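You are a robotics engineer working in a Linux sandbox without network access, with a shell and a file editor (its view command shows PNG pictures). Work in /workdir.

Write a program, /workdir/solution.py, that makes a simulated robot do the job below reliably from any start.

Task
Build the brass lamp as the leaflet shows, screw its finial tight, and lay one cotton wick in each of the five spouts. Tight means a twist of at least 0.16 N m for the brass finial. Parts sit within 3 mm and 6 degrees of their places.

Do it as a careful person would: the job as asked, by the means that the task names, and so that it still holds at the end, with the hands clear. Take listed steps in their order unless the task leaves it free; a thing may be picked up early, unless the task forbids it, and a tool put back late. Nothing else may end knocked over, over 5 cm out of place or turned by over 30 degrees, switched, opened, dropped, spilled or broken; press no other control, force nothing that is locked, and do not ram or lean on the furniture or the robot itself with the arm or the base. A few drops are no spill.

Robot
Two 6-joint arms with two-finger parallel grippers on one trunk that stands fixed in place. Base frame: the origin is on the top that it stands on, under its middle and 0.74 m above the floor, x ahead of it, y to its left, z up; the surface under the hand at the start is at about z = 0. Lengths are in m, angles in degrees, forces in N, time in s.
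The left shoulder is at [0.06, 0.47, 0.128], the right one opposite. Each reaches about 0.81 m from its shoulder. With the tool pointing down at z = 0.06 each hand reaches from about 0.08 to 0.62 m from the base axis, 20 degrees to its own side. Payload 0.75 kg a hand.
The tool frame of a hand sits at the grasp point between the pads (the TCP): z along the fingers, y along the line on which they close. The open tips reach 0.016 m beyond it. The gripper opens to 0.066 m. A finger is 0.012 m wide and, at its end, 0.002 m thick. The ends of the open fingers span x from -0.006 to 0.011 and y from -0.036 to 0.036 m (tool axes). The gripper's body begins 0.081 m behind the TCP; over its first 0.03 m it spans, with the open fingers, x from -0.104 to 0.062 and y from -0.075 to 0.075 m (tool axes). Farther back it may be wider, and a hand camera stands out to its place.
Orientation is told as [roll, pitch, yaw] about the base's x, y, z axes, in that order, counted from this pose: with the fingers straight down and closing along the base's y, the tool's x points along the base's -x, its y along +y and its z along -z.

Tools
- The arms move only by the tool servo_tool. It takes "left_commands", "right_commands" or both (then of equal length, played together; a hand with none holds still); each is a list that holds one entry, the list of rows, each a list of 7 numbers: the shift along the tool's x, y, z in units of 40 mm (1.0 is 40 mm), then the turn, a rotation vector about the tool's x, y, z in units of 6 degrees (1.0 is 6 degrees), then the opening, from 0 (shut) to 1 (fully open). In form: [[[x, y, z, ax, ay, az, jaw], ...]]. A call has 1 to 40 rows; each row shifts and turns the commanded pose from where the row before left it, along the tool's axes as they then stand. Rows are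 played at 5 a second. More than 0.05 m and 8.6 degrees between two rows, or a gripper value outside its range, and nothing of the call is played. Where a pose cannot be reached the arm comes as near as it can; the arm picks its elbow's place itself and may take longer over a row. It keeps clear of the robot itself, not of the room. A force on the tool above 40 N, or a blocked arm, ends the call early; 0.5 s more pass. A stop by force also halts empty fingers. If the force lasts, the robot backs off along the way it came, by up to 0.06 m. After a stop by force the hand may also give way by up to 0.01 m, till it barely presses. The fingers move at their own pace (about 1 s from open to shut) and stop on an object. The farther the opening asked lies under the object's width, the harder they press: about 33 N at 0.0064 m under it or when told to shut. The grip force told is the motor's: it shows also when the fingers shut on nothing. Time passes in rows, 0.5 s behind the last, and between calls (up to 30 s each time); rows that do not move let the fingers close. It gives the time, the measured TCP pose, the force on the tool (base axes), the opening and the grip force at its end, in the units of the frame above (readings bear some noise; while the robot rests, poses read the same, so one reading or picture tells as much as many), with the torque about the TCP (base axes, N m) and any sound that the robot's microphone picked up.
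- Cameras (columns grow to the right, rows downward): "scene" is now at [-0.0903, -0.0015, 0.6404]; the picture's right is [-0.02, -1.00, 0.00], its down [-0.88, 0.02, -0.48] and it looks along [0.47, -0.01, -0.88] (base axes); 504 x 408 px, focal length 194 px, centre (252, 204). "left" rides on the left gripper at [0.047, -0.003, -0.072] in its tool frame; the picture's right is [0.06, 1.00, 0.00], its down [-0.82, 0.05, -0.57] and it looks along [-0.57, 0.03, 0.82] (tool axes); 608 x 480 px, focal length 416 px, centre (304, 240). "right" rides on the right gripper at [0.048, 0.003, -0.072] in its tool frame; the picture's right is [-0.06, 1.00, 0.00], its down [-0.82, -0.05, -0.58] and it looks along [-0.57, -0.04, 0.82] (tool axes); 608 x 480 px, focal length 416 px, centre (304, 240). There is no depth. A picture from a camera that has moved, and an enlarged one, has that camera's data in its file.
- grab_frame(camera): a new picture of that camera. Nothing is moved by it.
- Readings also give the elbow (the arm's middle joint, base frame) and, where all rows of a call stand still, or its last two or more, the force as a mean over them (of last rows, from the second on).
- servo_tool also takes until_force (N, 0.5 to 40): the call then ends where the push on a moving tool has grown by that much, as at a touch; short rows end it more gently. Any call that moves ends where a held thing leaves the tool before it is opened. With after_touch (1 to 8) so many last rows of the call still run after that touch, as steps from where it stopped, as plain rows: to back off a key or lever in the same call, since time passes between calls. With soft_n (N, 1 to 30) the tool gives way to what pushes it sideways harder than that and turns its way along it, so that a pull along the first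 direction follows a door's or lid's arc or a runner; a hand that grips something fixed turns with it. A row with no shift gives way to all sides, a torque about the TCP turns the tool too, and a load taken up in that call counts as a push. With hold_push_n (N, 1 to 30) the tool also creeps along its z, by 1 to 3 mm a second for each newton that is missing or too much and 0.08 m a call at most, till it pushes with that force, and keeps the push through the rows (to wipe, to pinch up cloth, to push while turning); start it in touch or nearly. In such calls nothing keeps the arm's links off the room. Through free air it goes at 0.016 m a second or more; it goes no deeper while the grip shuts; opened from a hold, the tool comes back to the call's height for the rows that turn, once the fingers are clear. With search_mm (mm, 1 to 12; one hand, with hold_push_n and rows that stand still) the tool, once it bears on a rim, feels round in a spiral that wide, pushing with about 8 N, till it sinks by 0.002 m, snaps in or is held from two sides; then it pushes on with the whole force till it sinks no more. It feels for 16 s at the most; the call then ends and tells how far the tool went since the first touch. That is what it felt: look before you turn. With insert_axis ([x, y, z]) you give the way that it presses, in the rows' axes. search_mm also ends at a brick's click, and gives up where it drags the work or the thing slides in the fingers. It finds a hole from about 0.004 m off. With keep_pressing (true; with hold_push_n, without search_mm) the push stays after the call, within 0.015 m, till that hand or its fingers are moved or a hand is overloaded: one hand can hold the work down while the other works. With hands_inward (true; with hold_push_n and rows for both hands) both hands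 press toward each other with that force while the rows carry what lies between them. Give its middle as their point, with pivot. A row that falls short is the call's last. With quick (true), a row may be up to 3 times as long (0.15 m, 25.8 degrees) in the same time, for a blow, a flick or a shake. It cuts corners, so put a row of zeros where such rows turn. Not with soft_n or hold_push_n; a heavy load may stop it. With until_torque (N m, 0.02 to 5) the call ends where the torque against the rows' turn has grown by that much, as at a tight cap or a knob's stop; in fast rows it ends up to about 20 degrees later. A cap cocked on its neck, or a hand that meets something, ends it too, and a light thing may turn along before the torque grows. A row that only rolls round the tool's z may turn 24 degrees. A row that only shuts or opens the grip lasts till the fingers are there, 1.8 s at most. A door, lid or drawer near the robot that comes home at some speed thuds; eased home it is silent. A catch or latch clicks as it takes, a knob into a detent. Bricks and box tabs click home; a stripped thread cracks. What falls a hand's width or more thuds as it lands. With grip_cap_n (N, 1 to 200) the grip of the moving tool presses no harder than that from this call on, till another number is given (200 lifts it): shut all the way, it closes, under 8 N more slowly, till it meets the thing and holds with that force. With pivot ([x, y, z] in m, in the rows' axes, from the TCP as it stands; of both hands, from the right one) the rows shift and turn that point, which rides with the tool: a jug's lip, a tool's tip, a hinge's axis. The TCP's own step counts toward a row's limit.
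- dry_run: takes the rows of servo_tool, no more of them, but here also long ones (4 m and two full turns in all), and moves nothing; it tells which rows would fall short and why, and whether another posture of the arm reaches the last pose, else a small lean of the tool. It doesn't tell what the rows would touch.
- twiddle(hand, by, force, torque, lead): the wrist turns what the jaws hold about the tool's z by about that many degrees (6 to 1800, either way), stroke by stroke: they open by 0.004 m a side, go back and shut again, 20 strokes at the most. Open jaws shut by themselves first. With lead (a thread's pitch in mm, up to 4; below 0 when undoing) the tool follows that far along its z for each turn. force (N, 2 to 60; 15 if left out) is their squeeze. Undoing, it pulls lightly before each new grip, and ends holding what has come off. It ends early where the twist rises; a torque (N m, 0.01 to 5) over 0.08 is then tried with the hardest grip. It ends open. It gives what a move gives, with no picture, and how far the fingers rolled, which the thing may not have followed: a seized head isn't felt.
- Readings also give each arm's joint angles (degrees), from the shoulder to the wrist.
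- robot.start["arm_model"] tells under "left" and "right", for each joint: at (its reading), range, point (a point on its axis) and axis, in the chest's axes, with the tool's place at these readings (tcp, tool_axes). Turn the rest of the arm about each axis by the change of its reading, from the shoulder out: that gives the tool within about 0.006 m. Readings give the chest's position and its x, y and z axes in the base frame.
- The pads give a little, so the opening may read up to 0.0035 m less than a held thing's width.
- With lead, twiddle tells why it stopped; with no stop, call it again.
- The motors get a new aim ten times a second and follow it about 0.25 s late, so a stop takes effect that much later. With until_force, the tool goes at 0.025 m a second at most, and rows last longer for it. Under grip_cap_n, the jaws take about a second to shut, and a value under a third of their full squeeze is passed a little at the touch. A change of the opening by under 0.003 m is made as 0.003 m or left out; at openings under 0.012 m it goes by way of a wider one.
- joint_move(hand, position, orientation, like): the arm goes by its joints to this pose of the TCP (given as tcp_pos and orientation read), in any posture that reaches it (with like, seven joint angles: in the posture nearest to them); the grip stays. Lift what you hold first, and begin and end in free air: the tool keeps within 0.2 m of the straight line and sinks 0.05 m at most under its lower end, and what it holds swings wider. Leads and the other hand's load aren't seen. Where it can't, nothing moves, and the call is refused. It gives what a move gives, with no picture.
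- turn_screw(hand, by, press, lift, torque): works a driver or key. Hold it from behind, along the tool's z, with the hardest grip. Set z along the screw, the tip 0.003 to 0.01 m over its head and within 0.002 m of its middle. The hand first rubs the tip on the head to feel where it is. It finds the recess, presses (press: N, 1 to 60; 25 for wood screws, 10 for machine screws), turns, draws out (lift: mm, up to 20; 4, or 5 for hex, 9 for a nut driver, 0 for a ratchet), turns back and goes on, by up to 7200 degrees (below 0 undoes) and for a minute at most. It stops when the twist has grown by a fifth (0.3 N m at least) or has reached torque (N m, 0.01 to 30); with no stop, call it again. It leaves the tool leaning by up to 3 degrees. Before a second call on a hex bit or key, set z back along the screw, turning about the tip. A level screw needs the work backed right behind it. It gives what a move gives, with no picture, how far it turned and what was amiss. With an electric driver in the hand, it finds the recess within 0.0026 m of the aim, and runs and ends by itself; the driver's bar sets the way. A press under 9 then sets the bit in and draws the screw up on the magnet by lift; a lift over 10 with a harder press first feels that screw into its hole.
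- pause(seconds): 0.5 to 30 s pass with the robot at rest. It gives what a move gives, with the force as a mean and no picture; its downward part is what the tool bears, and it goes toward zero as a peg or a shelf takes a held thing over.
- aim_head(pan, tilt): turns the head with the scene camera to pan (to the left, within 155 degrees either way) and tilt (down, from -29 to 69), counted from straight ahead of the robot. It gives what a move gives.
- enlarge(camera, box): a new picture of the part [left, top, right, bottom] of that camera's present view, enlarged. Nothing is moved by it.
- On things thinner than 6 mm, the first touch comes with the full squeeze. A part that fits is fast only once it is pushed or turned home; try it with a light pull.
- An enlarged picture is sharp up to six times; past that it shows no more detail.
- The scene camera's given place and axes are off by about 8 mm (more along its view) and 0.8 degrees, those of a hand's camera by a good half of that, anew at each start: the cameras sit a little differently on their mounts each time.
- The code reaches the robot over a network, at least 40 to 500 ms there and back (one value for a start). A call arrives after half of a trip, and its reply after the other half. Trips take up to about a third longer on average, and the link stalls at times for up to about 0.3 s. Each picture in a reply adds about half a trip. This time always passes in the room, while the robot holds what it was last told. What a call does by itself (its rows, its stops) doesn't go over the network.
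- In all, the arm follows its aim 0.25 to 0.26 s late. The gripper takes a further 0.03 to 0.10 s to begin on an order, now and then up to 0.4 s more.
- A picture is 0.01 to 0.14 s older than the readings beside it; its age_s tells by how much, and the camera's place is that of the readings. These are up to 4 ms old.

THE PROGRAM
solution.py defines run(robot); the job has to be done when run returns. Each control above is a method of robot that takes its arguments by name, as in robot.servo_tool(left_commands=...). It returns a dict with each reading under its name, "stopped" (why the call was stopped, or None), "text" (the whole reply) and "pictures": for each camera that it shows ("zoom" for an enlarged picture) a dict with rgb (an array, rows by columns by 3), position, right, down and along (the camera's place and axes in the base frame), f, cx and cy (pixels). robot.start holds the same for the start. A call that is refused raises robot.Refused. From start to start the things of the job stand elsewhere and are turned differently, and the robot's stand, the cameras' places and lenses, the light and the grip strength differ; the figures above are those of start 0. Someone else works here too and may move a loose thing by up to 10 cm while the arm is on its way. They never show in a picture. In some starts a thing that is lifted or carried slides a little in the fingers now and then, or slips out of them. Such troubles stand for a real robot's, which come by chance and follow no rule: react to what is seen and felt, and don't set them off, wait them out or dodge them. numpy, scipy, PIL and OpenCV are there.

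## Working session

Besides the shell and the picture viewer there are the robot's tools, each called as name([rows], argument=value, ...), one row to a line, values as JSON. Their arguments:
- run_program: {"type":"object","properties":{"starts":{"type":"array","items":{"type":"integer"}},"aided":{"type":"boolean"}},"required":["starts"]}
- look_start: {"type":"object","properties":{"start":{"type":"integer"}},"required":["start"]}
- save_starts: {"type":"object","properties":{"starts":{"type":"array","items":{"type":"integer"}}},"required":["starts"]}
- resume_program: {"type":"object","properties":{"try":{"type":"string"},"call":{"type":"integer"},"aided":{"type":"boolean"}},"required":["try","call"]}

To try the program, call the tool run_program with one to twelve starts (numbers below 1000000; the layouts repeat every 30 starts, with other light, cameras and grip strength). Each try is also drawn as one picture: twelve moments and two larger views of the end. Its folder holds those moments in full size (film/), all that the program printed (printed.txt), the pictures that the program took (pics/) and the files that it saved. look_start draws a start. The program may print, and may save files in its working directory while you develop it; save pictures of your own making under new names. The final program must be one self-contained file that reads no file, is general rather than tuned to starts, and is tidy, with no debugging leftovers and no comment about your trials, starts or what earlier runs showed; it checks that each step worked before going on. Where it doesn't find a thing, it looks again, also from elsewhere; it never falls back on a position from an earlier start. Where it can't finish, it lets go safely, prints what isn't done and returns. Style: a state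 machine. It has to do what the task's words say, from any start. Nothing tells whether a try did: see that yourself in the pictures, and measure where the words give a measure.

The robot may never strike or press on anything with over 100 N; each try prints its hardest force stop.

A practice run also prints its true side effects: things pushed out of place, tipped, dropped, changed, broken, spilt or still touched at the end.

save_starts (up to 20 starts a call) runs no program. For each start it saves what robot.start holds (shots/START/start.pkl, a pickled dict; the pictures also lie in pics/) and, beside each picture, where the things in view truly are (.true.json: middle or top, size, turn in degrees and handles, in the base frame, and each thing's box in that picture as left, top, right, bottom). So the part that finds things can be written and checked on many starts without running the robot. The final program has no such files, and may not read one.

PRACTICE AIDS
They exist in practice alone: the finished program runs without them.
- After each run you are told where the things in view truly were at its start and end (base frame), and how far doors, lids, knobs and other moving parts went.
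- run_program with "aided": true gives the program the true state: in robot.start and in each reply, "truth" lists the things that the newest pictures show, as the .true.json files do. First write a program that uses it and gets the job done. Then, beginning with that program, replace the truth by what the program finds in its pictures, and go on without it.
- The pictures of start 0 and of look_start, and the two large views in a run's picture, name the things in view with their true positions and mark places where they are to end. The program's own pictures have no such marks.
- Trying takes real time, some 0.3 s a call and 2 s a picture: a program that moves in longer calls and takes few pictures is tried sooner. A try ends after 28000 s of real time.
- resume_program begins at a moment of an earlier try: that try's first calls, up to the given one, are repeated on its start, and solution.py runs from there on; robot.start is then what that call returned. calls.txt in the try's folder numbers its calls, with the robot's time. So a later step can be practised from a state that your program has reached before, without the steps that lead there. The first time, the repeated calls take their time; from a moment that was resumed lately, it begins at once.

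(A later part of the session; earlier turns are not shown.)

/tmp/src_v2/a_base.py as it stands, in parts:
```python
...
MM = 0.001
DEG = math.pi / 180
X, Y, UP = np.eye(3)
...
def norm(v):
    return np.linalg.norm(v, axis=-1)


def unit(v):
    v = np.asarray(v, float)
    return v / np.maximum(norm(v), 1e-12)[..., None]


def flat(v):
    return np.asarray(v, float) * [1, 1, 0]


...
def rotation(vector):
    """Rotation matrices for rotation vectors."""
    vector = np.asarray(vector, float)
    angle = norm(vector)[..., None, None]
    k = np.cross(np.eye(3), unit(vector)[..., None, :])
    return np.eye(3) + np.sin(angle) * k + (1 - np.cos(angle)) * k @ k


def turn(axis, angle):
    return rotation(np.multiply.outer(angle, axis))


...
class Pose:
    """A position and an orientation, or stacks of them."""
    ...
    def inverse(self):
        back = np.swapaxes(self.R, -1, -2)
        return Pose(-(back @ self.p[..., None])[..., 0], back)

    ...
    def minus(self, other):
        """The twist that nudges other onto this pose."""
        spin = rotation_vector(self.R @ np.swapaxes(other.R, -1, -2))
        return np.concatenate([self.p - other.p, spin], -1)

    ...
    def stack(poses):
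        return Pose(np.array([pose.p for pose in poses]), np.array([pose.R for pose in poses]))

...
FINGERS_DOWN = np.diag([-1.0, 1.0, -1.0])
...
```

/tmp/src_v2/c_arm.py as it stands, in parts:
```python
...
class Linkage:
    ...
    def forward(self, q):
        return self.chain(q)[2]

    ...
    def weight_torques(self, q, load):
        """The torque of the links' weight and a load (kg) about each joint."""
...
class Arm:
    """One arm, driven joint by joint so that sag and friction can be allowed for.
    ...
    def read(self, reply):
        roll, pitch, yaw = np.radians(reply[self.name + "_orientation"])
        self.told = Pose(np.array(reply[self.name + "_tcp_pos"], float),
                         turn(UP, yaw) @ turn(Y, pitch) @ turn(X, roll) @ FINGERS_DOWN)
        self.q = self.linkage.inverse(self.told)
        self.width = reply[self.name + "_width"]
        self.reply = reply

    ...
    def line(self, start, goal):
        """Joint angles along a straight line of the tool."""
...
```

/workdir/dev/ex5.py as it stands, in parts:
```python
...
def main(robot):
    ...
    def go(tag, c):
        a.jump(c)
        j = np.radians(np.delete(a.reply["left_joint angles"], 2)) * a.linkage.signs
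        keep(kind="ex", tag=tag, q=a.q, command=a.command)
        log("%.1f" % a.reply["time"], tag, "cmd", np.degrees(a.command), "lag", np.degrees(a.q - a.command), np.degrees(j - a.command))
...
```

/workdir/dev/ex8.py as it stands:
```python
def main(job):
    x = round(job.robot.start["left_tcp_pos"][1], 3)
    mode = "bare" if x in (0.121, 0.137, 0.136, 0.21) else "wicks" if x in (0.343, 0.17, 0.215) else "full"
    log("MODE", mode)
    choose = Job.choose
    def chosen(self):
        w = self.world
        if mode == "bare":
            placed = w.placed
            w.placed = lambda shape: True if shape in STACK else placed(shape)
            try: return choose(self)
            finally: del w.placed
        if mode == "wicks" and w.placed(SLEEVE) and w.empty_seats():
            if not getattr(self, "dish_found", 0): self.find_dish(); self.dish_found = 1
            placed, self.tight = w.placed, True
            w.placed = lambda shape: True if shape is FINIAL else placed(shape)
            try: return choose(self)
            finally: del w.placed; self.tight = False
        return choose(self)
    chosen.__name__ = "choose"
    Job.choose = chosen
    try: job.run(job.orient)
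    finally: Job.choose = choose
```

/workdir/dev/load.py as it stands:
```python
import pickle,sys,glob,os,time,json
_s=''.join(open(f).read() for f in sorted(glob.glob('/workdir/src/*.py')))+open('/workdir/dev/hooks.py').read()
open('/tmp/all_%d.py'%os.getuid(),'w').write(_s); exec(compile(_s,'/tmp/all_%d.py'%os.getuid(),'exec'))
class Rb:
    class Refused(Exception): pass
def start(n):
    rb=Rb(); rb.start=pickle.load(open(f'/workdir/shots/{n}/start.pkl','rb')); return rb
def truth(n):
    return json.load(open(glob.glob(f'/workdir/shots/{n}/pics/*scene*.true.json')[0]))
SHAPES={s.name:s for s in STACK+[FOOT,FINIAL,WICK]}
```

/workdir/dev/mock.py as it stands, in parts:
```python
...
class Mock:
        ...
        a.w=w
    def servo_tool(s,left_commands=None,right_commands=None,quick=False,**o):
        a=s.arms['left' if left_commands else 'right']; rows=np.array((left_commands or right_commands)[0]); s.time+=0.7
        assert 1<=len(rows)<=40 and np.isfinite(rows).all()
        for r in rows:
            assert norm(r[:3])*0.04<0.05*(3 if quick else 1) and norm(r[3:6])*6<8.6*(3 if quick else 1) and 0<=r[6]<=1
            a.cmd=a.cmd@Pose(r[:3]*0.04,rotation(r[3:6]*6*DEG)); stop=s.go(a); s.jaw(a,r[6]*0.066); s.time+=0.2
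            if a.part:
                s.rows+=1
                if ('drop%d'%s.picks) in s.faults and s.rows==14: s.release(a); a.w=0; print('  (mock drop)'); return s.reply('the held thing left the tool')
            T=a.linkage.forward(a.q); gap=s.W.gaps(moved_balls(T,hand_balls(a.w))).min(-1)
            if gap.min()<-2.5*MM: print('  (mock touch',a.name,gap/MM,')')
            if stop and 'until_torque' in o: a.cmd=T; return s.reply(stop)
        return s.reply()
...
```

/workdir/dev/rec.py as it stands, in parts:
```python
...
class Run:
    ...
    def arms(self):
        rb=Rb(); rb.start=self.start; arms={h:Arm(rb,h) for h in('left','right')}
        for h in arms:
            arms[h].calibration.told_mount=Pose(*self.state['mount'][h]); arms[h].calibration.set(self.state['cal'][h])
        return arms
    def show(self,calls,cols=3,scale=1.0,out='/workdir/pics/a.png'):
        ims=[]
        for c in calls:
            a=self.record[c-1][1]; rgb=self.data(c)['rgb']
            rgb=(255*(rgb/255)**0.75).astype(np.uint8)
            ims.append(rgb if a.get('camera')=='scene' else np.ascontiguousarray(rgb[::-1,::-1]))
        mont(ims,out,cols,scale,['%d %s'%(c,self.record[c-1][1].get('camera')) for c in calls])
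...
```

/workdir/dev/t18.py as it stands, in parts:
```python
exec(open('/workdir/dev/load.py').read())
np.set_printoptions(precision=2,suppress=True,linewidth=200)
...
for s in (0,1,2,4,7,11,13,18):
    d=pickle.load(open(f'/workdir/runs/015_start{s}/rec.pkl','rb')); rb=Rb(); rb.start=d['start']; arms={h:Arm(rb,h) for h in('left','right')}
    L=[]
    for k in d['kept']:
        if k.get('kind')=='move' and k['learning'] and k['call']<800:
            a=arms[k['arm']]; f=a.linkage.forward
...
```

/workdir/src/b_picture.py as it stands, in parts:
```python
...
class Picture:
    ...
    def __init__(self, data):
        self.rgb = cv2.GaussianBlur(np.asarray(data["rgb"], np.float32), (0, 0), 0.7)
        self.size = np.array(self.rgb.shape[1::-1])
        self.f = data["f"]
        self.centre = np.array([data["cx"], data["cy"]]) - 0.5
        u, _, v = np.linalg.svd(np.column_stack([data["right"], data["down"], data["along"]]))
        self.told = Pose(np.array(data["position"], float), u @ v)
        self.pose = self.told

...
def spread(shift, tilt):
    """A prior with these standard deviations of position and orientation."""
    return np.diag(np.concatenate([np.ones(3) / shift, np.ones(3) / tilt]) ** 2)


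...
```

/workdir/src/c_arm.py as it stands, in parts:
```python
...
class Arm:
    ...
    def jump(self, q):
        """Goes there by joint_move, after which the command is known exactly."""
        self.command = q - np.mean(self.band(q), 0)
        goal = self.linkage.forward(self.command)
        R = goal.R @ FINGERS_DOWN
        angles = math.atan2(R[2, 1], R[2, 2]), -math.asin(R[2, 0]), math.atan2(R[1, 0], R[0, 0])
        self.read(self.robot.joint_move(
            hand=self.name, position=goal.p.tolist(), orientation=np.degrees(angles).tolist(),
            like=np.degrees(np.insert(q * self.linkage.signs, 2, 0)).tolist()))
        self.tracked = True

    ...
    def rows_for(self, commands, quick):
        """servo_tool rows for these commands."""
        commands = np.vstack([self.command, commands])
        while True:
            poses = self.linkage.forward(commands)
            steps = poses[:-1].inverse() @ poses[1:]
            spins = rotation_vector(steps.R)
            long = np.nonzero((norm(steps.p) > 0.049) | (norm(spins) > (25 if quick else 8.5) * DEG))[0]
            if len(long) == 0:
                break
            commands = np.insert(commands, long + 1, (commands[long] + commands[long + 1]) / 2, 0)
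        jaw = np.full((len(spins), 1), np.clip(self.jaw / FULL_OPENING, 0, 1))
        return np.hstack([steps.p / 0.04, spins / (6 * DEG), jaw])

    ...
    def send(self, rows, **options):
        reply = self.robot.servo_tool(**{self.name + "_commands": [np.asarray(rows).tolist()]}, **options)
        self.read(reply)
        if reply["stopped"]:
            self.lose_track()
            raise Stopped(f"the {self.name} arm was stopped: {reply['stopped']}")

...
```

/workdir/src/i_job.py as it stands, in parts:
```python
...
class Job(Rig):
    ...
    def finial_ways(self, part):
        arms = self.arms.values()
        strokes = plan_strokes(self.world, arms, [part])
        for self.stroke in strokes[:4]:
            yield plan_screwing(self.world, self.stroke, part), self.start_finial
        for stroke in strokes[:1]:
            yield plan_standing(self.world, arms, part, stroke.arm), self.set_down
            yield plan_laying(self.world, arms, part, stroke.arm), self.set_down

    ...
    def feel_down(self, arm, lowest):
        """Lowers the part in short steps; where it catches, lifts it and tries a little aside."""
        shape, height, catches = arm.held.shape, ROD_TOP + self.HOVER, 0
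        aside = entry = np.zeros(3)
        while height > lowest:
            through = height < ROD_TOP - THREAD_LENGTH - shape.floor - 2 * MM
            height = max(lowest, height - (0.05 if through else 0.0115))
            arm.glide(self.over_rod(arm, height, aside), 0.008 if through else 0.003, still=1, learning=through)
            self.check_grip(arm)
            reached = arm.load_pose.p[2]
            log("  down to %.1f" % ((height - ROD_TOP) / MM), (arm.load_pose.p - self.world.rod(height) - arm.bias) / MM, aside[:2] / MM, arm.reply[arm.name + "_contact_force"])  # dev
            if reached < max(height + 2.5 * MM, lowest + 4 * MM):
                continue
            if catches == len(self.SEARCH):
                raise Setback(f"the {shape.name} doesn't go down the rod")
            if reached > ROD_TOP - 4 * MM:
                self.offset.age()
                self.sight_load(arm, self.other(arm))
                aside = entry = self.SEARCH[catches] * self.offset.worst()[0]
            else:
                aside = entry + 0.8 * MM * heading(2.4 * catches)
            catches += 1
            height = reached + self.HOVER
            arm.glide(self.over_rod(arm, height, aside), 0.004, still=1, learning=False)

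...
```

```bash
cd /workdir; cat > dev/t19.py <<'EOF'
exec(open('/workdir/dev/load.py').read())
np.set_printoptions(precision=2,suppress=True,linewidth=200)
M=[]
for s in (0,1,2,4,7,11,13,18):
    d=pickle.load(open(f'/workdir/runs/015_start{s}/rec.pkl','rb')); rb=Rb(); rb.start=d['start']; arms={h:Arm(rb,h) for h in('left','right')}
    rec=d['record']; moves={k['call']:k for k in d['kept'] if k.get('kind')=='move'}
    states=[(c,l) for c,l,_ in d['snaps']]
    # rebuild commands for each call
    cmd={h:None for h in arms}; q={h:arms[h].q for h in arms}
    for i,(n,a,x) in enumerate(rec[:800],1):
        if isinstance(x,str): continue
        st=[l for c,l in states if c<i][-1]
        if n=='joint_move':
            h=a['hand']; r,p,y=np.radians(a['orientation']); cmd[h]=Pose(np.array(a['position']),turn(UP,y)@turn(Y,p)@turn(X,r)@FINGERS_DOWN)
        if n=='servo_tool':
            h='left' if 'left_commands' in a else 'right'; rows=np.array(a[h+'_commands'][0]); A=arms[h]
            if cmd[h] is not None and not x['stopped']:
                P=[cmd[h]]
                for r in rows: P.append(P[-1]@Pose(r[:3]*0.04,rotation(r[3:6]*6*DEG)))
                C=A.linkage.inverse(Pose.stack(P)); cmd[h]=P[-1]; q0=A.q; A.read(x); k=moves.get(i)
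                M.append(dict(s=s,h=h,call=i,state=st,C=C,q0=q0,q1=A.q,held=k and k['held'],free=bool(k and k['learning']),still=k and k['still'],jaw=k is None,quick=a.get('quick'),
                   tq=A.linkage.weight_torques(A.q,SHAPES[k['held']].mass if k and k['held'] else 0),told=np.radians(x[h+'_joint angles'])[[0,1,3,4,5,6]]*A.linkage.signs,force=x[h+'_contact_force']))
            else: cmd[h]=None
        if 'left_tcp_pos' in x:
            for A in arms.values(): A.read(x)
pickle.dump(M,open('/tmp/moves.pkl','wb')); print(len(M))
import matplotlib; matplotlib.use('Agg'); import matplotlib.pyplot as plt
fig,ax=plt.subplots(2,3,figsize=(18,10))
for j in range(6):
    pts=[]
    for m in M:
        if not m['free'] or m['state'] in('screw','start_finial') or (m['state']=='thread' and norm(m['C'][-1]-m['C'][0])<25*DEG): continue
        c=m['C'][:,j]; dd=np.diff(c); nz=np.nonzero(np.abs(dd)>1e-5)[0]
        if not len(nz): continue
        way=np.sign(dd[nz[-1]]); k=nz[-1]
        while k>0 and dd[k-1]*way>=-1e-6: k-=1
        run=abs(c[-1]-c[k])
        if run>4*DEG: pts.append((m['tq'][j],(m['q1'][j]-c[-1])/DEG,way,m['s'],run/DEG))
    pts=np.array(pts); a=ax.flat[j]
    for w,col in((1,'r'),(-1,'b')):
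        p=pts[pts[:,2]==w]; a.scatter(p[:,0]+(np.random.rand(len(p))*0.2 if j in(0,5) else 0),p[:,1],c=col,s=8)
    a.set_title('joint %d (red: moved up)'%j); a.grid(); a.set_ylim(-1.5,3.5 if j in(1,2) else 1.5)
plt.tight_layout(); plt.savefig('/workdir/pics/a.png',dpi=80)
EOF
python dev/t19.py
```

```text
2603Traceback (most recent call last):
  File "/workdir/dev/t19.py", line 27, in <module>
    import matplotlib; matplotlib.use('Agg'); import matplotlib.pyplot as plt
    ^^^^^^^^^^^^^^^^^
ModuleNotFoundError: No module named 'matplotlib'
```

View /workdir/pics/a.png

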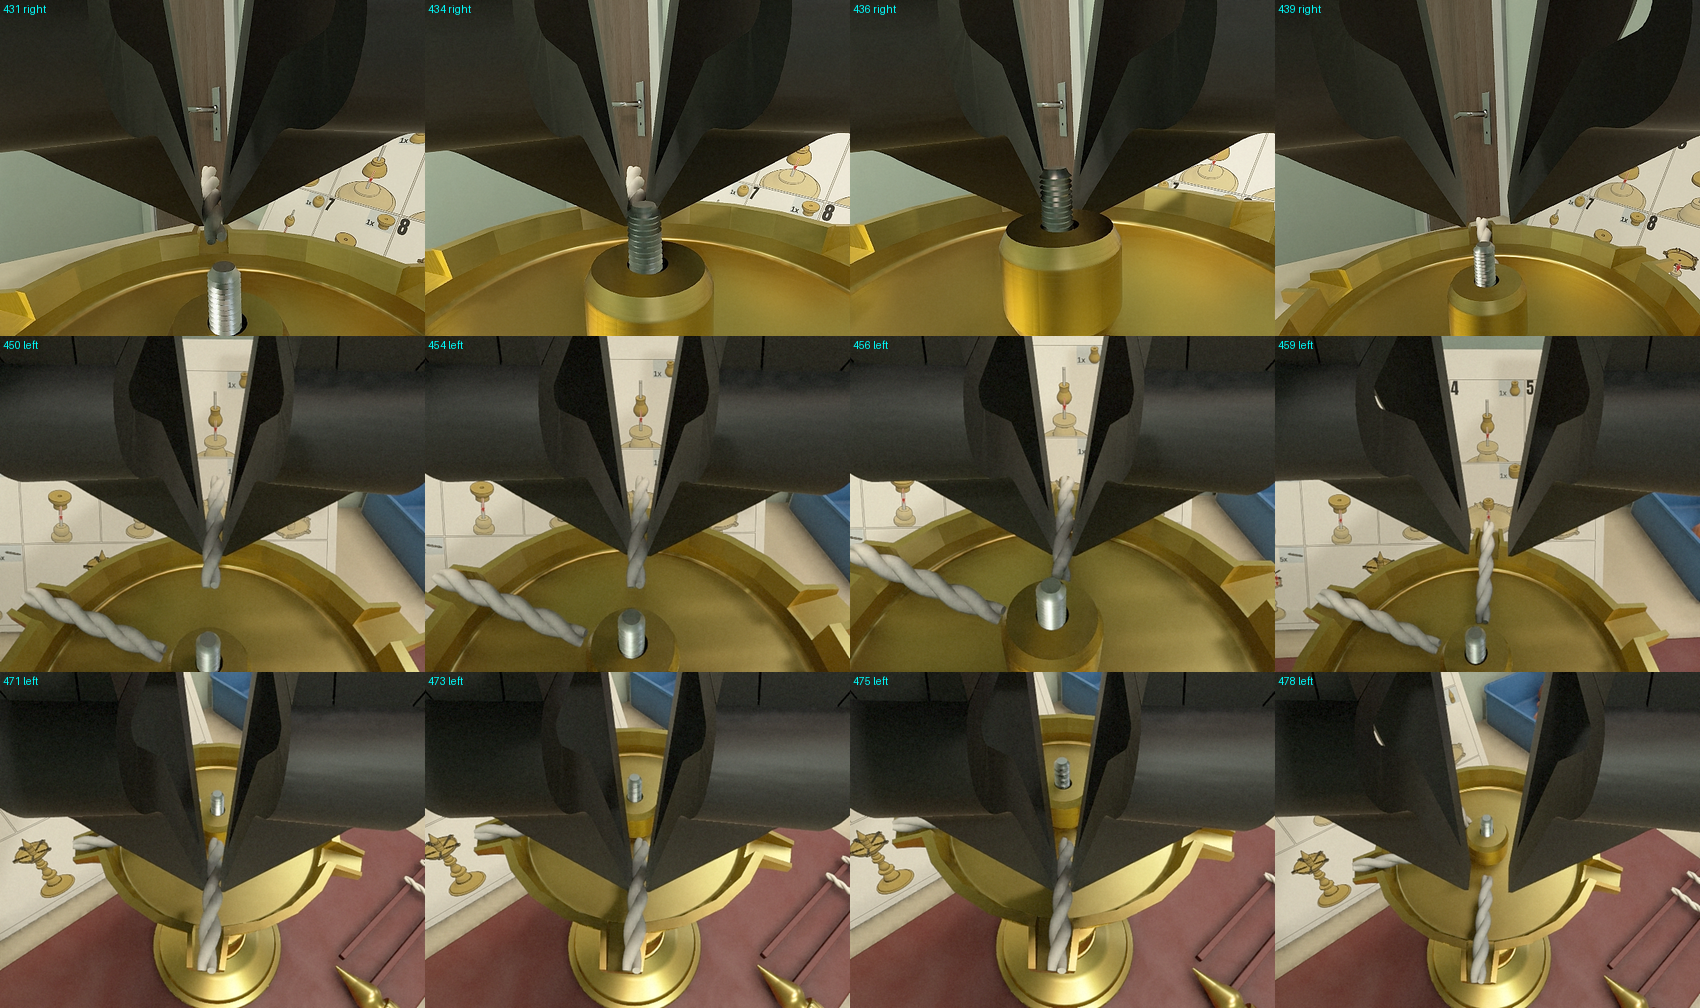

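```bash
cd /workdir; cat > dev/plot.py <<'EOF'
import cv2,numpy as np
def panel(series,title,xl=None,yl=None,W=560,H=420):
    im=np.full((H,W,3),255,np.uint8); allp=np.vstack([np.column_stack([x,y]) for x,y,c in series if len(x)])
    xl=xl or (allp[:,0].min()-1e-6,allp[:,0].max()+1e-6); yl=yl or (allp[:,1].min()-1e-6,allp[:,1].max()+1e-6)
    px=lambda x,y:(int(40+(x-xl[0])/(xl[1]-xl[0])*(W-50)),int(H-25-(y-yl[0])/(yl[1]-yl[0])*(H-50)))
    def ticks(a,b):
        s=10**np.floor(np.log10((b-a)/3)); s*=[k for k in(5,2,1) if (b-a)/(s*k)>=3][0]; return np.arange(np.ceil(a/s)*s,b,s)
    for t in ticks(*xl): cv2.line(im,px(t,yl[0]),px(t,yl[1]),(215,)*3); cv2.putText(im,'%g'%round(t,4),(px(t,0)[0]-8,H-8),0,0.4,(0,0,0))
    for t in ticks(*yl): cv2.line(im,px(xl[0],t),px(xl[1],t),(215,)*3); cv2.putText(im,'%g'%round(t,4),(2,px(0,t)[1]+4),0,0.4,(0,0,0))
    for x,y,c in series:
        for a,b in zip(x,y):
            if np.isfinite(a+b): cv2.circle(im,px(a,b),2,c,-1)
    cv2.putText(im,title,(50,16),0,0.5,(0,0,0)); return im
def save(ps,cols=3,out='/workdir/pics/a.png'):
    ps=ps+[np.full_like(ps[0],255)]*(-len(ps)%cols); cv2.imwrite(out,np.vstack([np.hstack(ps[i:i+cols]) for i in range(0,len(ps),cols)]))
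EOF
sed -i '/^import matplotlib/,$d' dev/t19.py
cat > dev/t20.py <<'EOF'
import pickle,numpy as np,sys; sys.path.insert(0,'/workdir/dev'); from plot import *
DEG=np.pi/180; norm=np.linalg.norm
M=pickle.load(open('/tmp/moves.pkl','rb')); ps=[]
for j in range(6):
    pts=[]
    for m in M:
        if not m['free'] or m['state'] in('screw','start_finial') or (m['state']=='thread' and norm(m['C'][-1]-m['C'][0])<25*DEG): continue
        c=m['C'][:,j]; dd=np.diff(c); nz=np.nonzero(np.abs(dd)>1e-5)[0]
        if not len(nz): continue
        way=np.sign(dd[nz[-1]]); k=nz[-1]
        while k>0 and dd[k-1]*way>=-1e-6: k-=1
        run=abs(c[-1]-c[k])
        if run>4*DEG: pts.append((m['tq'][j] if j not in(0,5) else dd[nz[-1]]/DEG,(m['q1'][j]-c[-1])/DEG,way,m['s'],run/DEG))
    pts=np.array(pts)
    ps.append(panel([(pts[pts[:,2]==w,0],pts[pts[:,2]==w,1],c) for w,c in((1,(0,0,255)),(-1,(255,0,0)))],'joint %d (red: moved up)'%j,None,(-1.5,3.5 if j in(1,2) else 1.5)))
save(ps)
EOF
python dev/t20.py
```

```text
(no output)
```

View /workdir/pics/a.png

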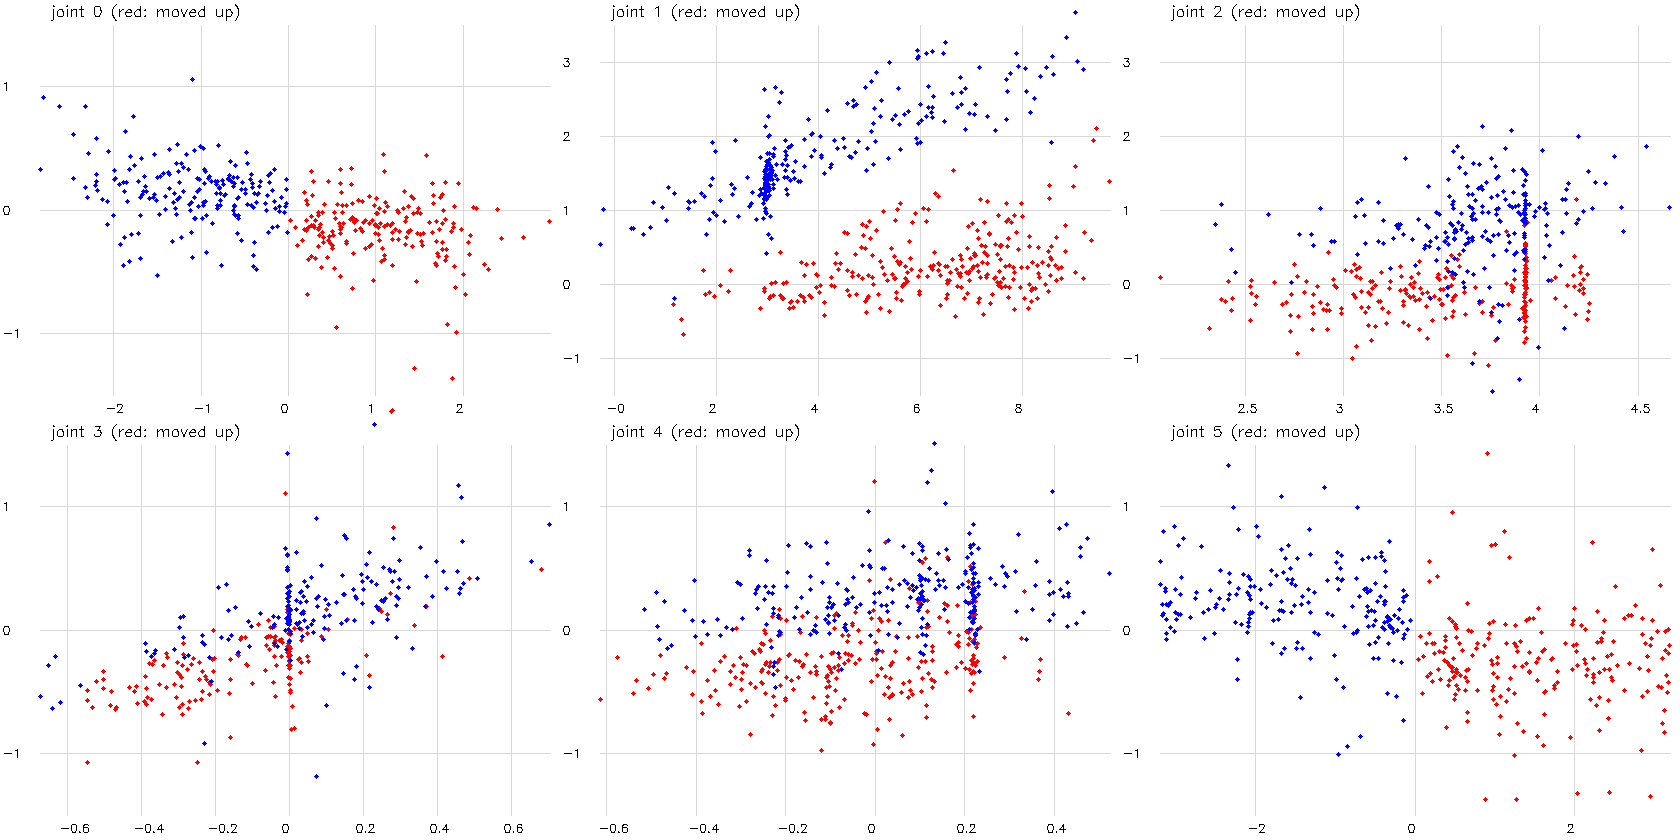

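```bash
cd /workdir; cat > dev/t21.py <<'EOF'
import pickle,numpy as np,sys
np.set_printoptions(precision=2,suppress=True,linewidth=250,formatter={'float':lambda v:'%5.2f'%v})
DEG=np.pi/180; M=pickle.load(open('/tmp/moves.pkl','rb'))
s,a,b=map(int,sys.argv[1:4])
for m in M:
    if m['s']==s and a<=m['call']<=b:
        C=m['C']; print('%3d %s %-8s n%2d %s'%(m['call'],m['h'][0],m['state'][:8],len(C)-1,'F' if m['free'] else ' '),'dC',np.clip((C[-1]-C[0])/DEG,-9.99,9.99),'dq',np.clip((m['q1']-m['q0'])/DEG,-9.99,9.99),'lag',(m['q1']-C[-1])/DEG)
EOF
python dev/t21.py 7 459 520; python dev/t21.py 1 758 770
```

```text
460 l pick     n12 F dC [-9.99  9.99  1.03 -8.18 -9.99 -9.99] dq [-9.99  9.99  0.12 -7.93 -9.99 -9.99] lag [-0.01  1.59 -1.20  0.13  1.29 -0.10]
462 l pick     n 6 F dC [ 0.72  3.44  1.56  0.37 -5.30 -0.53] dq [ 0.52  3.66  0.83  0.02 -5.09 -0.30] lag [-0.20  1.81 -1.93 -0.22  1.51  0.12]
463 l pick     n 6 F dC [ 0.16  1.05  0.74  0.04 -1.73 -0.15] dq [ 0.21  0.53  2.10 -0.04 -2.77 -0.30] lag [-0.16  1.30 -0.57 -0.30  0.47 -0.02]
464 l pick     n 3 F dC [-0.19  0.09 -0.64 -0.00  1.23  0.21] dq [-0.04 -0.00  0.08  0.08  0.76 -0.11] lag [-0.01  1.20  0.14 -0.22 -0.00 -0.34]
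465 l pick     n 3 F dC [ 0.03  0.10 -0.35  0.04 -0.88  0.09] dq [ 0.02  0.21 -1.09 -0.05 -0.55  0.51] lag [-0.02  1.31 -0.60 -0.31  0.32  0.08]
466 l pick     n 1   dC [ 0.00  0.00  0.00  0.00  0.00  0.00] dq [ 0.01  0.04 -0.07 -0.00  0.03  0.01] lag [-0.01  1.35 -0.67 -0.31  0.36  0.09]
467 l pick     n 5 F dC [-0.02 -2.91 -5.52 -0.67  6.88  1.00] dq [-0.06 -0.81 -4.43 -0.13  6.35  0.54] lag [-0.05  3.45  0.42  0.23 -0.17 -0.36]
469 l lay_wick n19 F dC [ 9.99 -9.99  8.53 -6.06  9.99  9.99] dq [ 9.99 -9.99  7.17 -6.45  9.99  9.99] lag [-0.29  0.84 -0.94 -0.16  0.16 -0.50]
472 l lay_wick n 5 F dC [ 0.14 -0.08  2.30 -1.31 -3.01  0.74] dq [ 0.25  0.13  2.37 -1.13 -2.44  0.73] lag [-0.18  1.05 -0.87  0.02  0.72 -0.51]
474 l lay_wick n 4   dC [-0.77 -2.02  2.93  1.28 -2.66 -1.52] dq [-0.42 -0.66  2.89  1.18 -2.68 -1.13] lag [ 0.18  2.41 -0.91 -0.08  0.70 -0.12]
476 l lay_wick n 2   dC [ 0.00  0.00  0.00  0.00  0.00  0.00] dq [-0.10 -0.25  0.57  0.03 -0.52 -0.10] lag [ 0.08  2.15 -0.34 -0.05  0.19 -0.22]
477 l lay_wick n 4 F dC [-0.03  2.93 -9.92  0.01  8.00  0.06] dq [-0.05  1.23 -8.97  0.06  7.45  0.13] lag [ 0.06  0.45  0.62 -0.01 -0.36 -0.15]
479 l pick     n15 F dC [-9.99  9.99 -5.07  9.99 -9.99 -9.99] dq [-9.99  9.99 -8.23  9.99 -9.99 -9.99] lag [ 0.17  1.94 -2.55 -0.44  1.19  0.84]
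481 l pick     n 6 F dC [ 2.00  3.92 -0.05  0.38 -3.76 -0.80] dq [ 1.63  3.38  1.05  0.22 -4.30 -1.44] lag [-0.20  1.41 -1.44 -0.60  0.65  0.20]
482 l pick     n 6 F dC [ 0.56  1.53 -1.19  0.20 -0.89  0.91] dq [ 0.65  1.83 -1.26  0.17 -0.13  1.13] lag [-0.11  1.70 -1.50 -0.63  1.41  0.42]
483 l pick     n 3 F dC [-0.33 -1.98  0.78  0.08 -0.31 -0.75] dq [-0.00 -0.04 -0.14  0.00 -0.10 -0.17] lag [ 0.22  3.65 -2.42 -0.71  1.63  1.00]
484 l pick     n 3 F dC [-0.04 -0.13  0.63  0.08 -0.26 -0.35] dq [-0.03 -0.06  0.84  0.06 -0.60 -0.52] lag [ 0.23  3.71 -2.20 -0.73  1.28  0.83]
485 l pick     n 1   dC [ 0.00  0.00  0.00  0.00  0.00  0.00] dq [-0.08  0.08 -0.14  0.35  0.09 -0.28] lag [ 0.15  3.79 -2.35 -0.38  1.37  0.55]
486 l pick     n 5 F dC [-0.02 -1.08 -6.63 -1.50  7.17  3.93] dq [-0.03 -0.65 -5.57 -1.26  6.38  3.53] lag [ 0.15  4.22 -1.29 -0.13  0.58  0.14]
488 l lay_wick n19 F dC [ 9.99 -9.99  9.99 -9.99 -9.99  9.99] dq [ 9.99 -9.99  9.99 -9.99 -9.99  9.99] lag [-0.29  1.79 -0.19  0.63  0.43 -0.82]
491 l lay_wick n 3 F dC [-0.77  0.32  0.66  0.16 -2.26 -0.12] dq [-0.39 -0.07  0.57 -0.21 -2.20  0.19] lag [ 0.08  1.40 -0.28  0.26  0.49 -0.51]
492 l lay_wick n 3 F dC [ 0.43  0.12 -0.38  0.98  0.67  0.07] dq [ 0.02  0.01  0.14  0.90 -0.05  0.16] lag [-0.32  1.29  0.24  0.18 -0.23 -0.42]
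493 l lay_wick n 3 F dC [ 0.05  0.12 -0.45 -0.95  0.22 -0.56] dq [ 0.00  0.01 -0.15 -0.22  0.37 -0.77] lag [-0.37  1.18  0.55  0.91 -0.09 -0.64]
495 l lay_wick n 4   dC [-0.83  0.19  2.75  0.11 -3.03  0.01] dq [-0.28 -0.14  1.83 -0.55 -2.74  0.10] lag [ 0.18  0.85 -0.37  0.26  0.21 -0.55]
497 l lay_wick n 2   dC [ 0.00  0.00  0.00  0.00  0.00  0.00] dq [-0.13 -0.10  0.30  0.05 -0.41  0.00] lag [ 0.05  0.76 -0.07  0.31 -0.20 -0.55]
498 l lay_wick n 4 F dC [ 1.70 -5.38 -0.29  0.97  3.87 -1.75] dq [ 1.41 -3.61  0.56  0.75  3.62 -1.42] lag [-0.25  2.53  0.78  0.10 -0.44 -0.22]
500 l pick     n17 F dC [-9.99  9.99 -9.99  9.99  8.82 -9.99] dq [-9.99  9.99 -9.99  9.99  9.99 -9.99] lag [-0.07  2.11 -2.46 -0.69  2.20  0.80]
502 l pick     n 7 F dC [ 1.98  6.04 -4.55  0.18 -2.34  1.27] dq [ 1.82  5.31 -2.95  0.40 -3.78  0.47] lag [-0.23  1.38 -0.86 -0.47  0.75  0.00]
503 l pick     n 6 F dC [ 0.49  2.49 -2.04 -1.14  1.41  0.28] dq [ 0.58  2.05 -1.43 -0.83  0.85  0.34] lag [-0.15  0.95 -0.24 -0.16  0.19  0.07]
504 l pick     n 3 F dC [-0.29  0.31 -0.18  1.01 -1.34 -0.74] dq [-0.08  1.36 -1.82  0.55  0.10 -0.20] lag [ 0.07  2.00 -1.88 -0.61  1.63  0.60]
505 l pick     n 3 F dC [-0.02 -2.83  0.83  0.09 -0.27 -0.04] dq [-0.07 -0.54  1.20  0.15 -0.89 -0.54] lag [ 0.02  4.29 -1.51 -0.55  1.01  0.10]
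506 l pick     n 1   dC [ 0.00  0.00  0.00  0.00  0.00  0.00] dq [-0.01 -0.25  0.44  0.28 -0.35 -0.16] lag [ 0.00  4.04 -1.08 -0.27  0.66 -0.05]
507 l pick     n 5 F dC [-0.02 -1.40 -5.13 -2.49  6.32  3.71] dq [-0.03 -0.19 -7.31 -2.71  7.42  4.39] lag [-0.00  5.25 -3.25 -0.49  1.76  0.62]
509 l lay_wick n15 F dC [ 9.99 -9.99  7.76 -7.08  9.99  3.14] dq [ 9.99 -9.99  9.99 -6.81  9.99  1.90] lag [-0.25  3.12 -0.42 -0.22  0.31 -0.62]
512 l lay_wick n 5 F dC [-0.08 -0.47  3.27  0.48 -2.67 -2.07] dq [ 0.01 -0.37  2.89  0.59 -2.38 -1.30] lag [-0.16  3.22 -0.80 -0.10  0.60  0.14]
513 l lay_wick n 3 F dC [-0.29  1.87  1.13 -0.45  0.03  0.55] dq [-0.12  0.02  0.93 -0.55 -0.13  0.00] lag [ 0.00  1.37 -1.00 -0.20  0.44 -0.40]
514 l lay_wick n 3 F dC [ 0.28  0.11 -0.51  0.23  0.14  0.09] dq [-0.01  0.20 -0.23  0.22  0.29  0.14] lag [-0.29  1.46 -0.72 -0.22  0.59 -0.36]
516 l lay_wick n 3   dC [ 0.03 -2.28  1.21 -0.53 -1.49 -2.55] dq [ 0.04 -0.32  0.94 -0.20 -1.29 -1.81] lag [-0.27  3.42 -1.00  0.11  0.79  0.39]
518 l lay_wick n 2   dC [ 0.00  0.00  0.00  0.00  0.00  0.00] dq [-0.02 -0.09  0.19  0.09 -0.19 -0.04] lag [-0.29  3.33 -0.81  0.21  0.60  0.35]
519 l lay_wick n 4 F dC [-1.53  5.35 -9.99  1.43  8.87  2.99] dq [-1.11  3.11 -9.99  1.09  8.36  2.61] lag [ 0.13  1.09 -0.15 -0.13  0.09 -0.03]
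759 l pick     n19 F dC [-9.99  9.99 -9.99  2.03 -3.52 -9.99] dq [-9.99  9.99 -9.99  1.67 -3.20 -9.99] lag [ 0.13  0.47  0.20 -0.29  0.58  0.40]
761 l pick     n 6 F dC [ 0.40  2.83  4.17  0.32 -6.57 -0.90] dq [ 0.15  2.62  3.85  0.46 -6.80 -0.87] lag [-0.11  0.26 -0.12 -0.15  0.34  0.43]
762 l pick     n 6 F dC [ 0.11  1.02  1.08  0.08 -1.99 -0.15] dq [ 0.26  0.97  1.11 -0.10 -2.26 -0.08] lag [ 0.03  0.21 -0.09 -0.33  0.07  0.49]
763 l pick     n 3 F dC [-0.19  0.04  0.02 -0.00  0.54 -0.07] dq [-0.07  0.35  0.08  0.39  0.67 -0.72] lag [ 0.16  0.51 -0.03  0.06  0.20 -0.16]
764 l pick     n 3 F dC [-0.03 -3.25 -0.47 -0.18 -0.39  0.66] dq [-0.03 -0.87 -0.10 -0.33 -0.33  0.93] lag [ 0.16  2.89  0.34 -0.09  0.26  0.10]
765 l pick     n 1   dC [ 0.00  0.00  0.00  0.00  0.00  0.00] dq [-0.02 -0.15  0.01 -0.03 -0.06 -0.00] lag [ 0.14  2.74  0.35 -0.12  0.20  0.10]
```

```bash
cd /workdir; cat > dev/t22.py <<'EOF'
exec(open('/workdir/dev/load.py').read())
np.set_printoptions(precision=2,suppress=True,linewidth=250,formatter={'float':lambda v:'%5.2f'%v})
M=pickle.load(open('/tmp/moves.pkl','rb')); rb=start(0); arms={h:Arm(rb,h) for h in('left','right')}
print('told joints - from tcp', np.percentile([np.abs(m['told']-m['q1'])/DEG for m in M],[50,95,100],axis=0))
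D=[]
for m in M:
    if not m['free'] or m['state'] in('screw','start_finial') or (m['state']=='thread' and norm(m['C'][-1]-m['C'][0])<25*DEG): continue
    ways=[];runs=[]
    for j in range(6):
        c=m['C'][:,j]; dd=np.diff(c); nz=np.nonzero(np.abs(dd)>1e-5)[0]
        if not len(nz): ways.append(0); runs.append(0); continue
        way=np.sign(dd[nz[-1]]); k=nz[-1]
        while k>0 and dd[k-1]*way>=-1e-6: k-=1
        ways.append(way); runs.append(abs(c[-1]-c[k])/DEG)
    m['way']=np.array(ways); m['run']=np.array(runs); D.append(m)
lag=np.array([(m['q1']-m['C'][-1])/DEG for m in D]); way=np.array([m['way'] for m in D]); run=np.array([m['run'] for m in D]); tq=np.array([m['tq'] for m in D]); key=np.array([m['s']*2+(m['h']=='left') for m in D])
res=np.full(lag.shape,np.nan)
for j in range(6):
    ok=run[:,j]>(3 if j in(1,2) else 1.5); A=np.column_stack([tq[:,j],-way[:,j],-way[:,j]*np.abs(tq[:,j])])
    c=least_squares(lambda c:(A@c-lag[:,j])[ok],np.zeros(3),loss='soft_l1',f_scale=0.3).x; res[ok,j]=(lag[:,j]-A@c)[ok]; print(j,ok.sum(),'sag,stick,drag',np.round(c,3).tolist(),'rms',np.nanstd(res[:,j]).round(2),
      'per arm friction scale',np.array([np.median((-way[:,j]*res[:,j])[ok&(key==k)]) for k in np.unique(key)]))
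ok=np.isfinite(res).all(1); print(ok.sum()); print(np.corrcoef(res[ok].T))
E=np.array([arms[m['h']].linkage.forward(m['q1']).minus(arms[m['h']].linkage.forward(m['q1']-r*DEG)) for m,r,o in zip(D,res,ok) if o])
print('cartesian rms',np.sqrt((E[:,:3]**2).mean(0))/MM,np.sqrt((E[:,3:]**2).mean(0))/DEG); print(np.corrcoef(E.T))
rs=res[ok].copy()
for j in range(6): np.random.shuffle(rs[:,j])
E2=np.array([arms[m['h']].linkage.forward(m['q1']).minus(arms[m['h']].linkage.forward(m['q1']-r*DEG)) for m,r in zip([m for m,o in zip(D,ok) if o],rs)])
print('shuffled rms',np.sqrt((E2[:,:3]**2).mean(0))/MM,np.sqrt((E2[:,3:]**2).mean(0))/DEG)
k=key[ok]; same=k[1:]==k[:-1]; print('autocorr',[np.corrcoef(E[1:,i][same],E[:-1,i][same])[0,1].round(2) for i in range(6)])
EOF
python dev/t22.py
```

```text
told joints - from tcp [[ 0.03  0.04  0.05  0.04  0.05  0.05]
 [ 0.07  0.12  0.20  0.11  0.16  0.13]
 [ 0.19  0.28  0.63  0.46  0.34  0.62]]
0 463 sag,stick,drag [0.0, 0.144, 0.0] rms 0.27 per arm friction scale [-0.03 -0.00  0.09 -0.02  0.14 -0.04 -0.04  0.01 -0.03  0.07 -0.02 -0.01  0.03  0.03 -0.06  0.00]
1 576 sag,stick,drag [0.205, 0.526, 0.09] rms 0.38 per arm friction scale [ 0.03 -0.03 -0.13  0.11  0.11 -0.02  0.03 -0.10  0.03 -0.15  0.02  0.08  0.13  0.09 -0.07 -0.03]
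2 533 sag,stick,drag [0.098, 0.357, 0.026] rms 0.52 per arm friction scale [-0.16 -0.02 -0.04  0.12 -0.17 -0.05 -0.05 -0.02  0.04  0.01 -0.09  0.01 -0.06  0.09  0.00 -0.04]
3 454 sag,stick,drag [0.883, 0.144, -0.06] rms 0.28 per arm friction scale [-0.08 -0.05  0.02 -0.03 -0.11  0.07 -0.03 -0.00 -0.06  0.01 -0.04  0.02  0.04  0.04 -0.03  0.01]
4 678 sag,stick,drag [0.343, 0.263, -0.065] rms 0.29 per arm friction scale [-0.08  0.02 -0.04  0.06 -0.08 -0.04 -0.02  0.03  0.02 -0.03 -0.06 -0.03  0.01  0.00 -0.04  0.04]
5 532 sag,stick,drag [0.0, 0.218, 0.0] rms 0.36 per arm friction scale [ 0.10 -0.11 -0.03  0.01  0.02 -0.06 -0.03  0.05 -0.08 -0.00 -0.01  0.03  0.04  0.03 -0.01 -0.01]
318
[[ 1.00 -0.17  0.05 -0.60 -0.03  0.77]
 [-0.17  1.00 -0.76  0.00  0.47 -0.08]
 [ 0.05 -0.76  1.00  0.06 -0.77 -0.02]
 [-0.60  0.00  0.06  1.00 -0.02 -0.67]
 [-0.03  0.47 -0.77 -0.02  1.00  0.05]
 [ 0.77 -0.08 -0.02 -0.67  0.05  1.00]]
cartesian rms [ 1.12  1.43  1.69] [ 0.27  0.17  0.17]
[[ 1.00 -0.01 -0.19 -0.14  0.11  0.13]
 [-0.01  1.00  0.01 -0.13 -0.21 -0.06]
 [-0.19  0.01  1.00 -0.12 -0.46 -0.01]
 [-0.14 -0.13 -0.12  1.00  0.18 -0.02]
 [ 0.11 -0.21 -0.46  0.18  1.00 -0.05]
 [ 0.13 -0.06 -0.01 -0.02 -0.05  1.00]]
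shuffled rms [ 2.21  2.18  3.76] [ 0.57  0.51  0.46]
autocorr [np.float64(0.18), np.float64(0.37), np.float64(0.37), np.float64(0.53), np.float64(0.29), np.float64(0.12)]
```

```bash
cd /workdir; cat > dev/t23.py <<'EOF'
exec(open('/workdir/dev/load.py').read()); sys.path.insert(0,'/workdir/dev'); from plot import *
np.set_printoptions(precision=2,suppress=True,linewidth=250,formatter={'float':lambda v:'%5.2f'%v})
M=pickle.load(open('/tmp/moves.pkl','rb')); rb=start(0); arms={h:Arm(rb,h) for h in('left','right')}
SAG=np.array([0,.205,.098,.88,.34,0])*DEG; ST=np.array([.144,.526,.357,.13,.25,.22])*DEG; DR=np.array([0,.09,.026,0,0,0])*DEG
R=[]
for m in M:
    if not m['free'] or m['state'] in('screw','start_finial') or (m['state']=='thread' and norm(m['C'][-1]-m['C'][0])<25*DEG and m['still']!=2): continue
    L=arms[m['h']].linkage; q=m['q0']; mass=SHAPES[m['held']].mass if m['held'] else 0
    for c in m['C']:
        t=L.weight_torques(c,mass); f=ST+DR*abs(t); q=np.clip(q,c+SAG*t-f,c+SAG*t+f)
    P=L.forward(m['C']); e=L.forward(m['q1']).minus(L.forward(q)); steps=np.diff(P.p,axis=0); s=norm(steps); last=steps[np.nonzero(s>1e-6)[0][-1]] if s.max()>1e-6 else UP*1e-9
    R.append((s.sum()/MM,norm(last)/MM,*(e[:3]/MM),e[:3]@unit(last)/MM,m['s'],m['call'],m['h']=='left',*(P.p[-1]/MM),m['still']))
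R=np.array(R)
for lo,hi in((0,3),(3,6),(6,12),(12,25),(25,50),(50,100),(100,200),(200,400),(400,2000)):
    k=(R[:,0]>=lo)&(R[:,0]<hi); print(lo,hi,k.sum(),'rms',np.sqrt((R[k,2:5]**2).mean(0)),'median',np.median(norm(R[k,2:5])).round(2),'along',R[k,5].mean().round(2))
ps=[]
for s in (4,7,18):
  for h in (0,1):
    k=(R[:,6]==s)&(R[:,8]==h); ps.append(panel([(R[k,7],R[k,2+i],c) for i,c in enumerate(((0,0,255),(0,160,0),(255,0,0)))],'start %d hand %d x red y green z blue'%(s,h),None,(-6,6),840,330))
save(ps,2)
EOF
python dev/t23.py
```

```text
0 3 30 rms [ 0.61  1.19  1.78] median 1.46 along -0.61
3 6 24 rms [ 0.66  1.33  2.06] median 1.53 along 0.5
6 12 31 rms [ 1.04  1.03  2.24] median 2.09 along 0.21
12 25 150 rms [ 0.93  1.20  2.19] median 1.81 along 0.24
25 50 144 rms [ 0.83  1.19  1.73] median 1.71 along 0.39
50 100 102 rms [ 0.83  1.19  2.02] median 1.72 along -0.39
100 200 56 rms [ 0.83  1.07  1.88] median 1.61 along 0.09
200 400 228 rms [ 1.12  1.44  1.79] median 1.77 along 0.14
400 2000 116 rms [ 1.30  1.68  1.85] median 2.02 along -0.11
```

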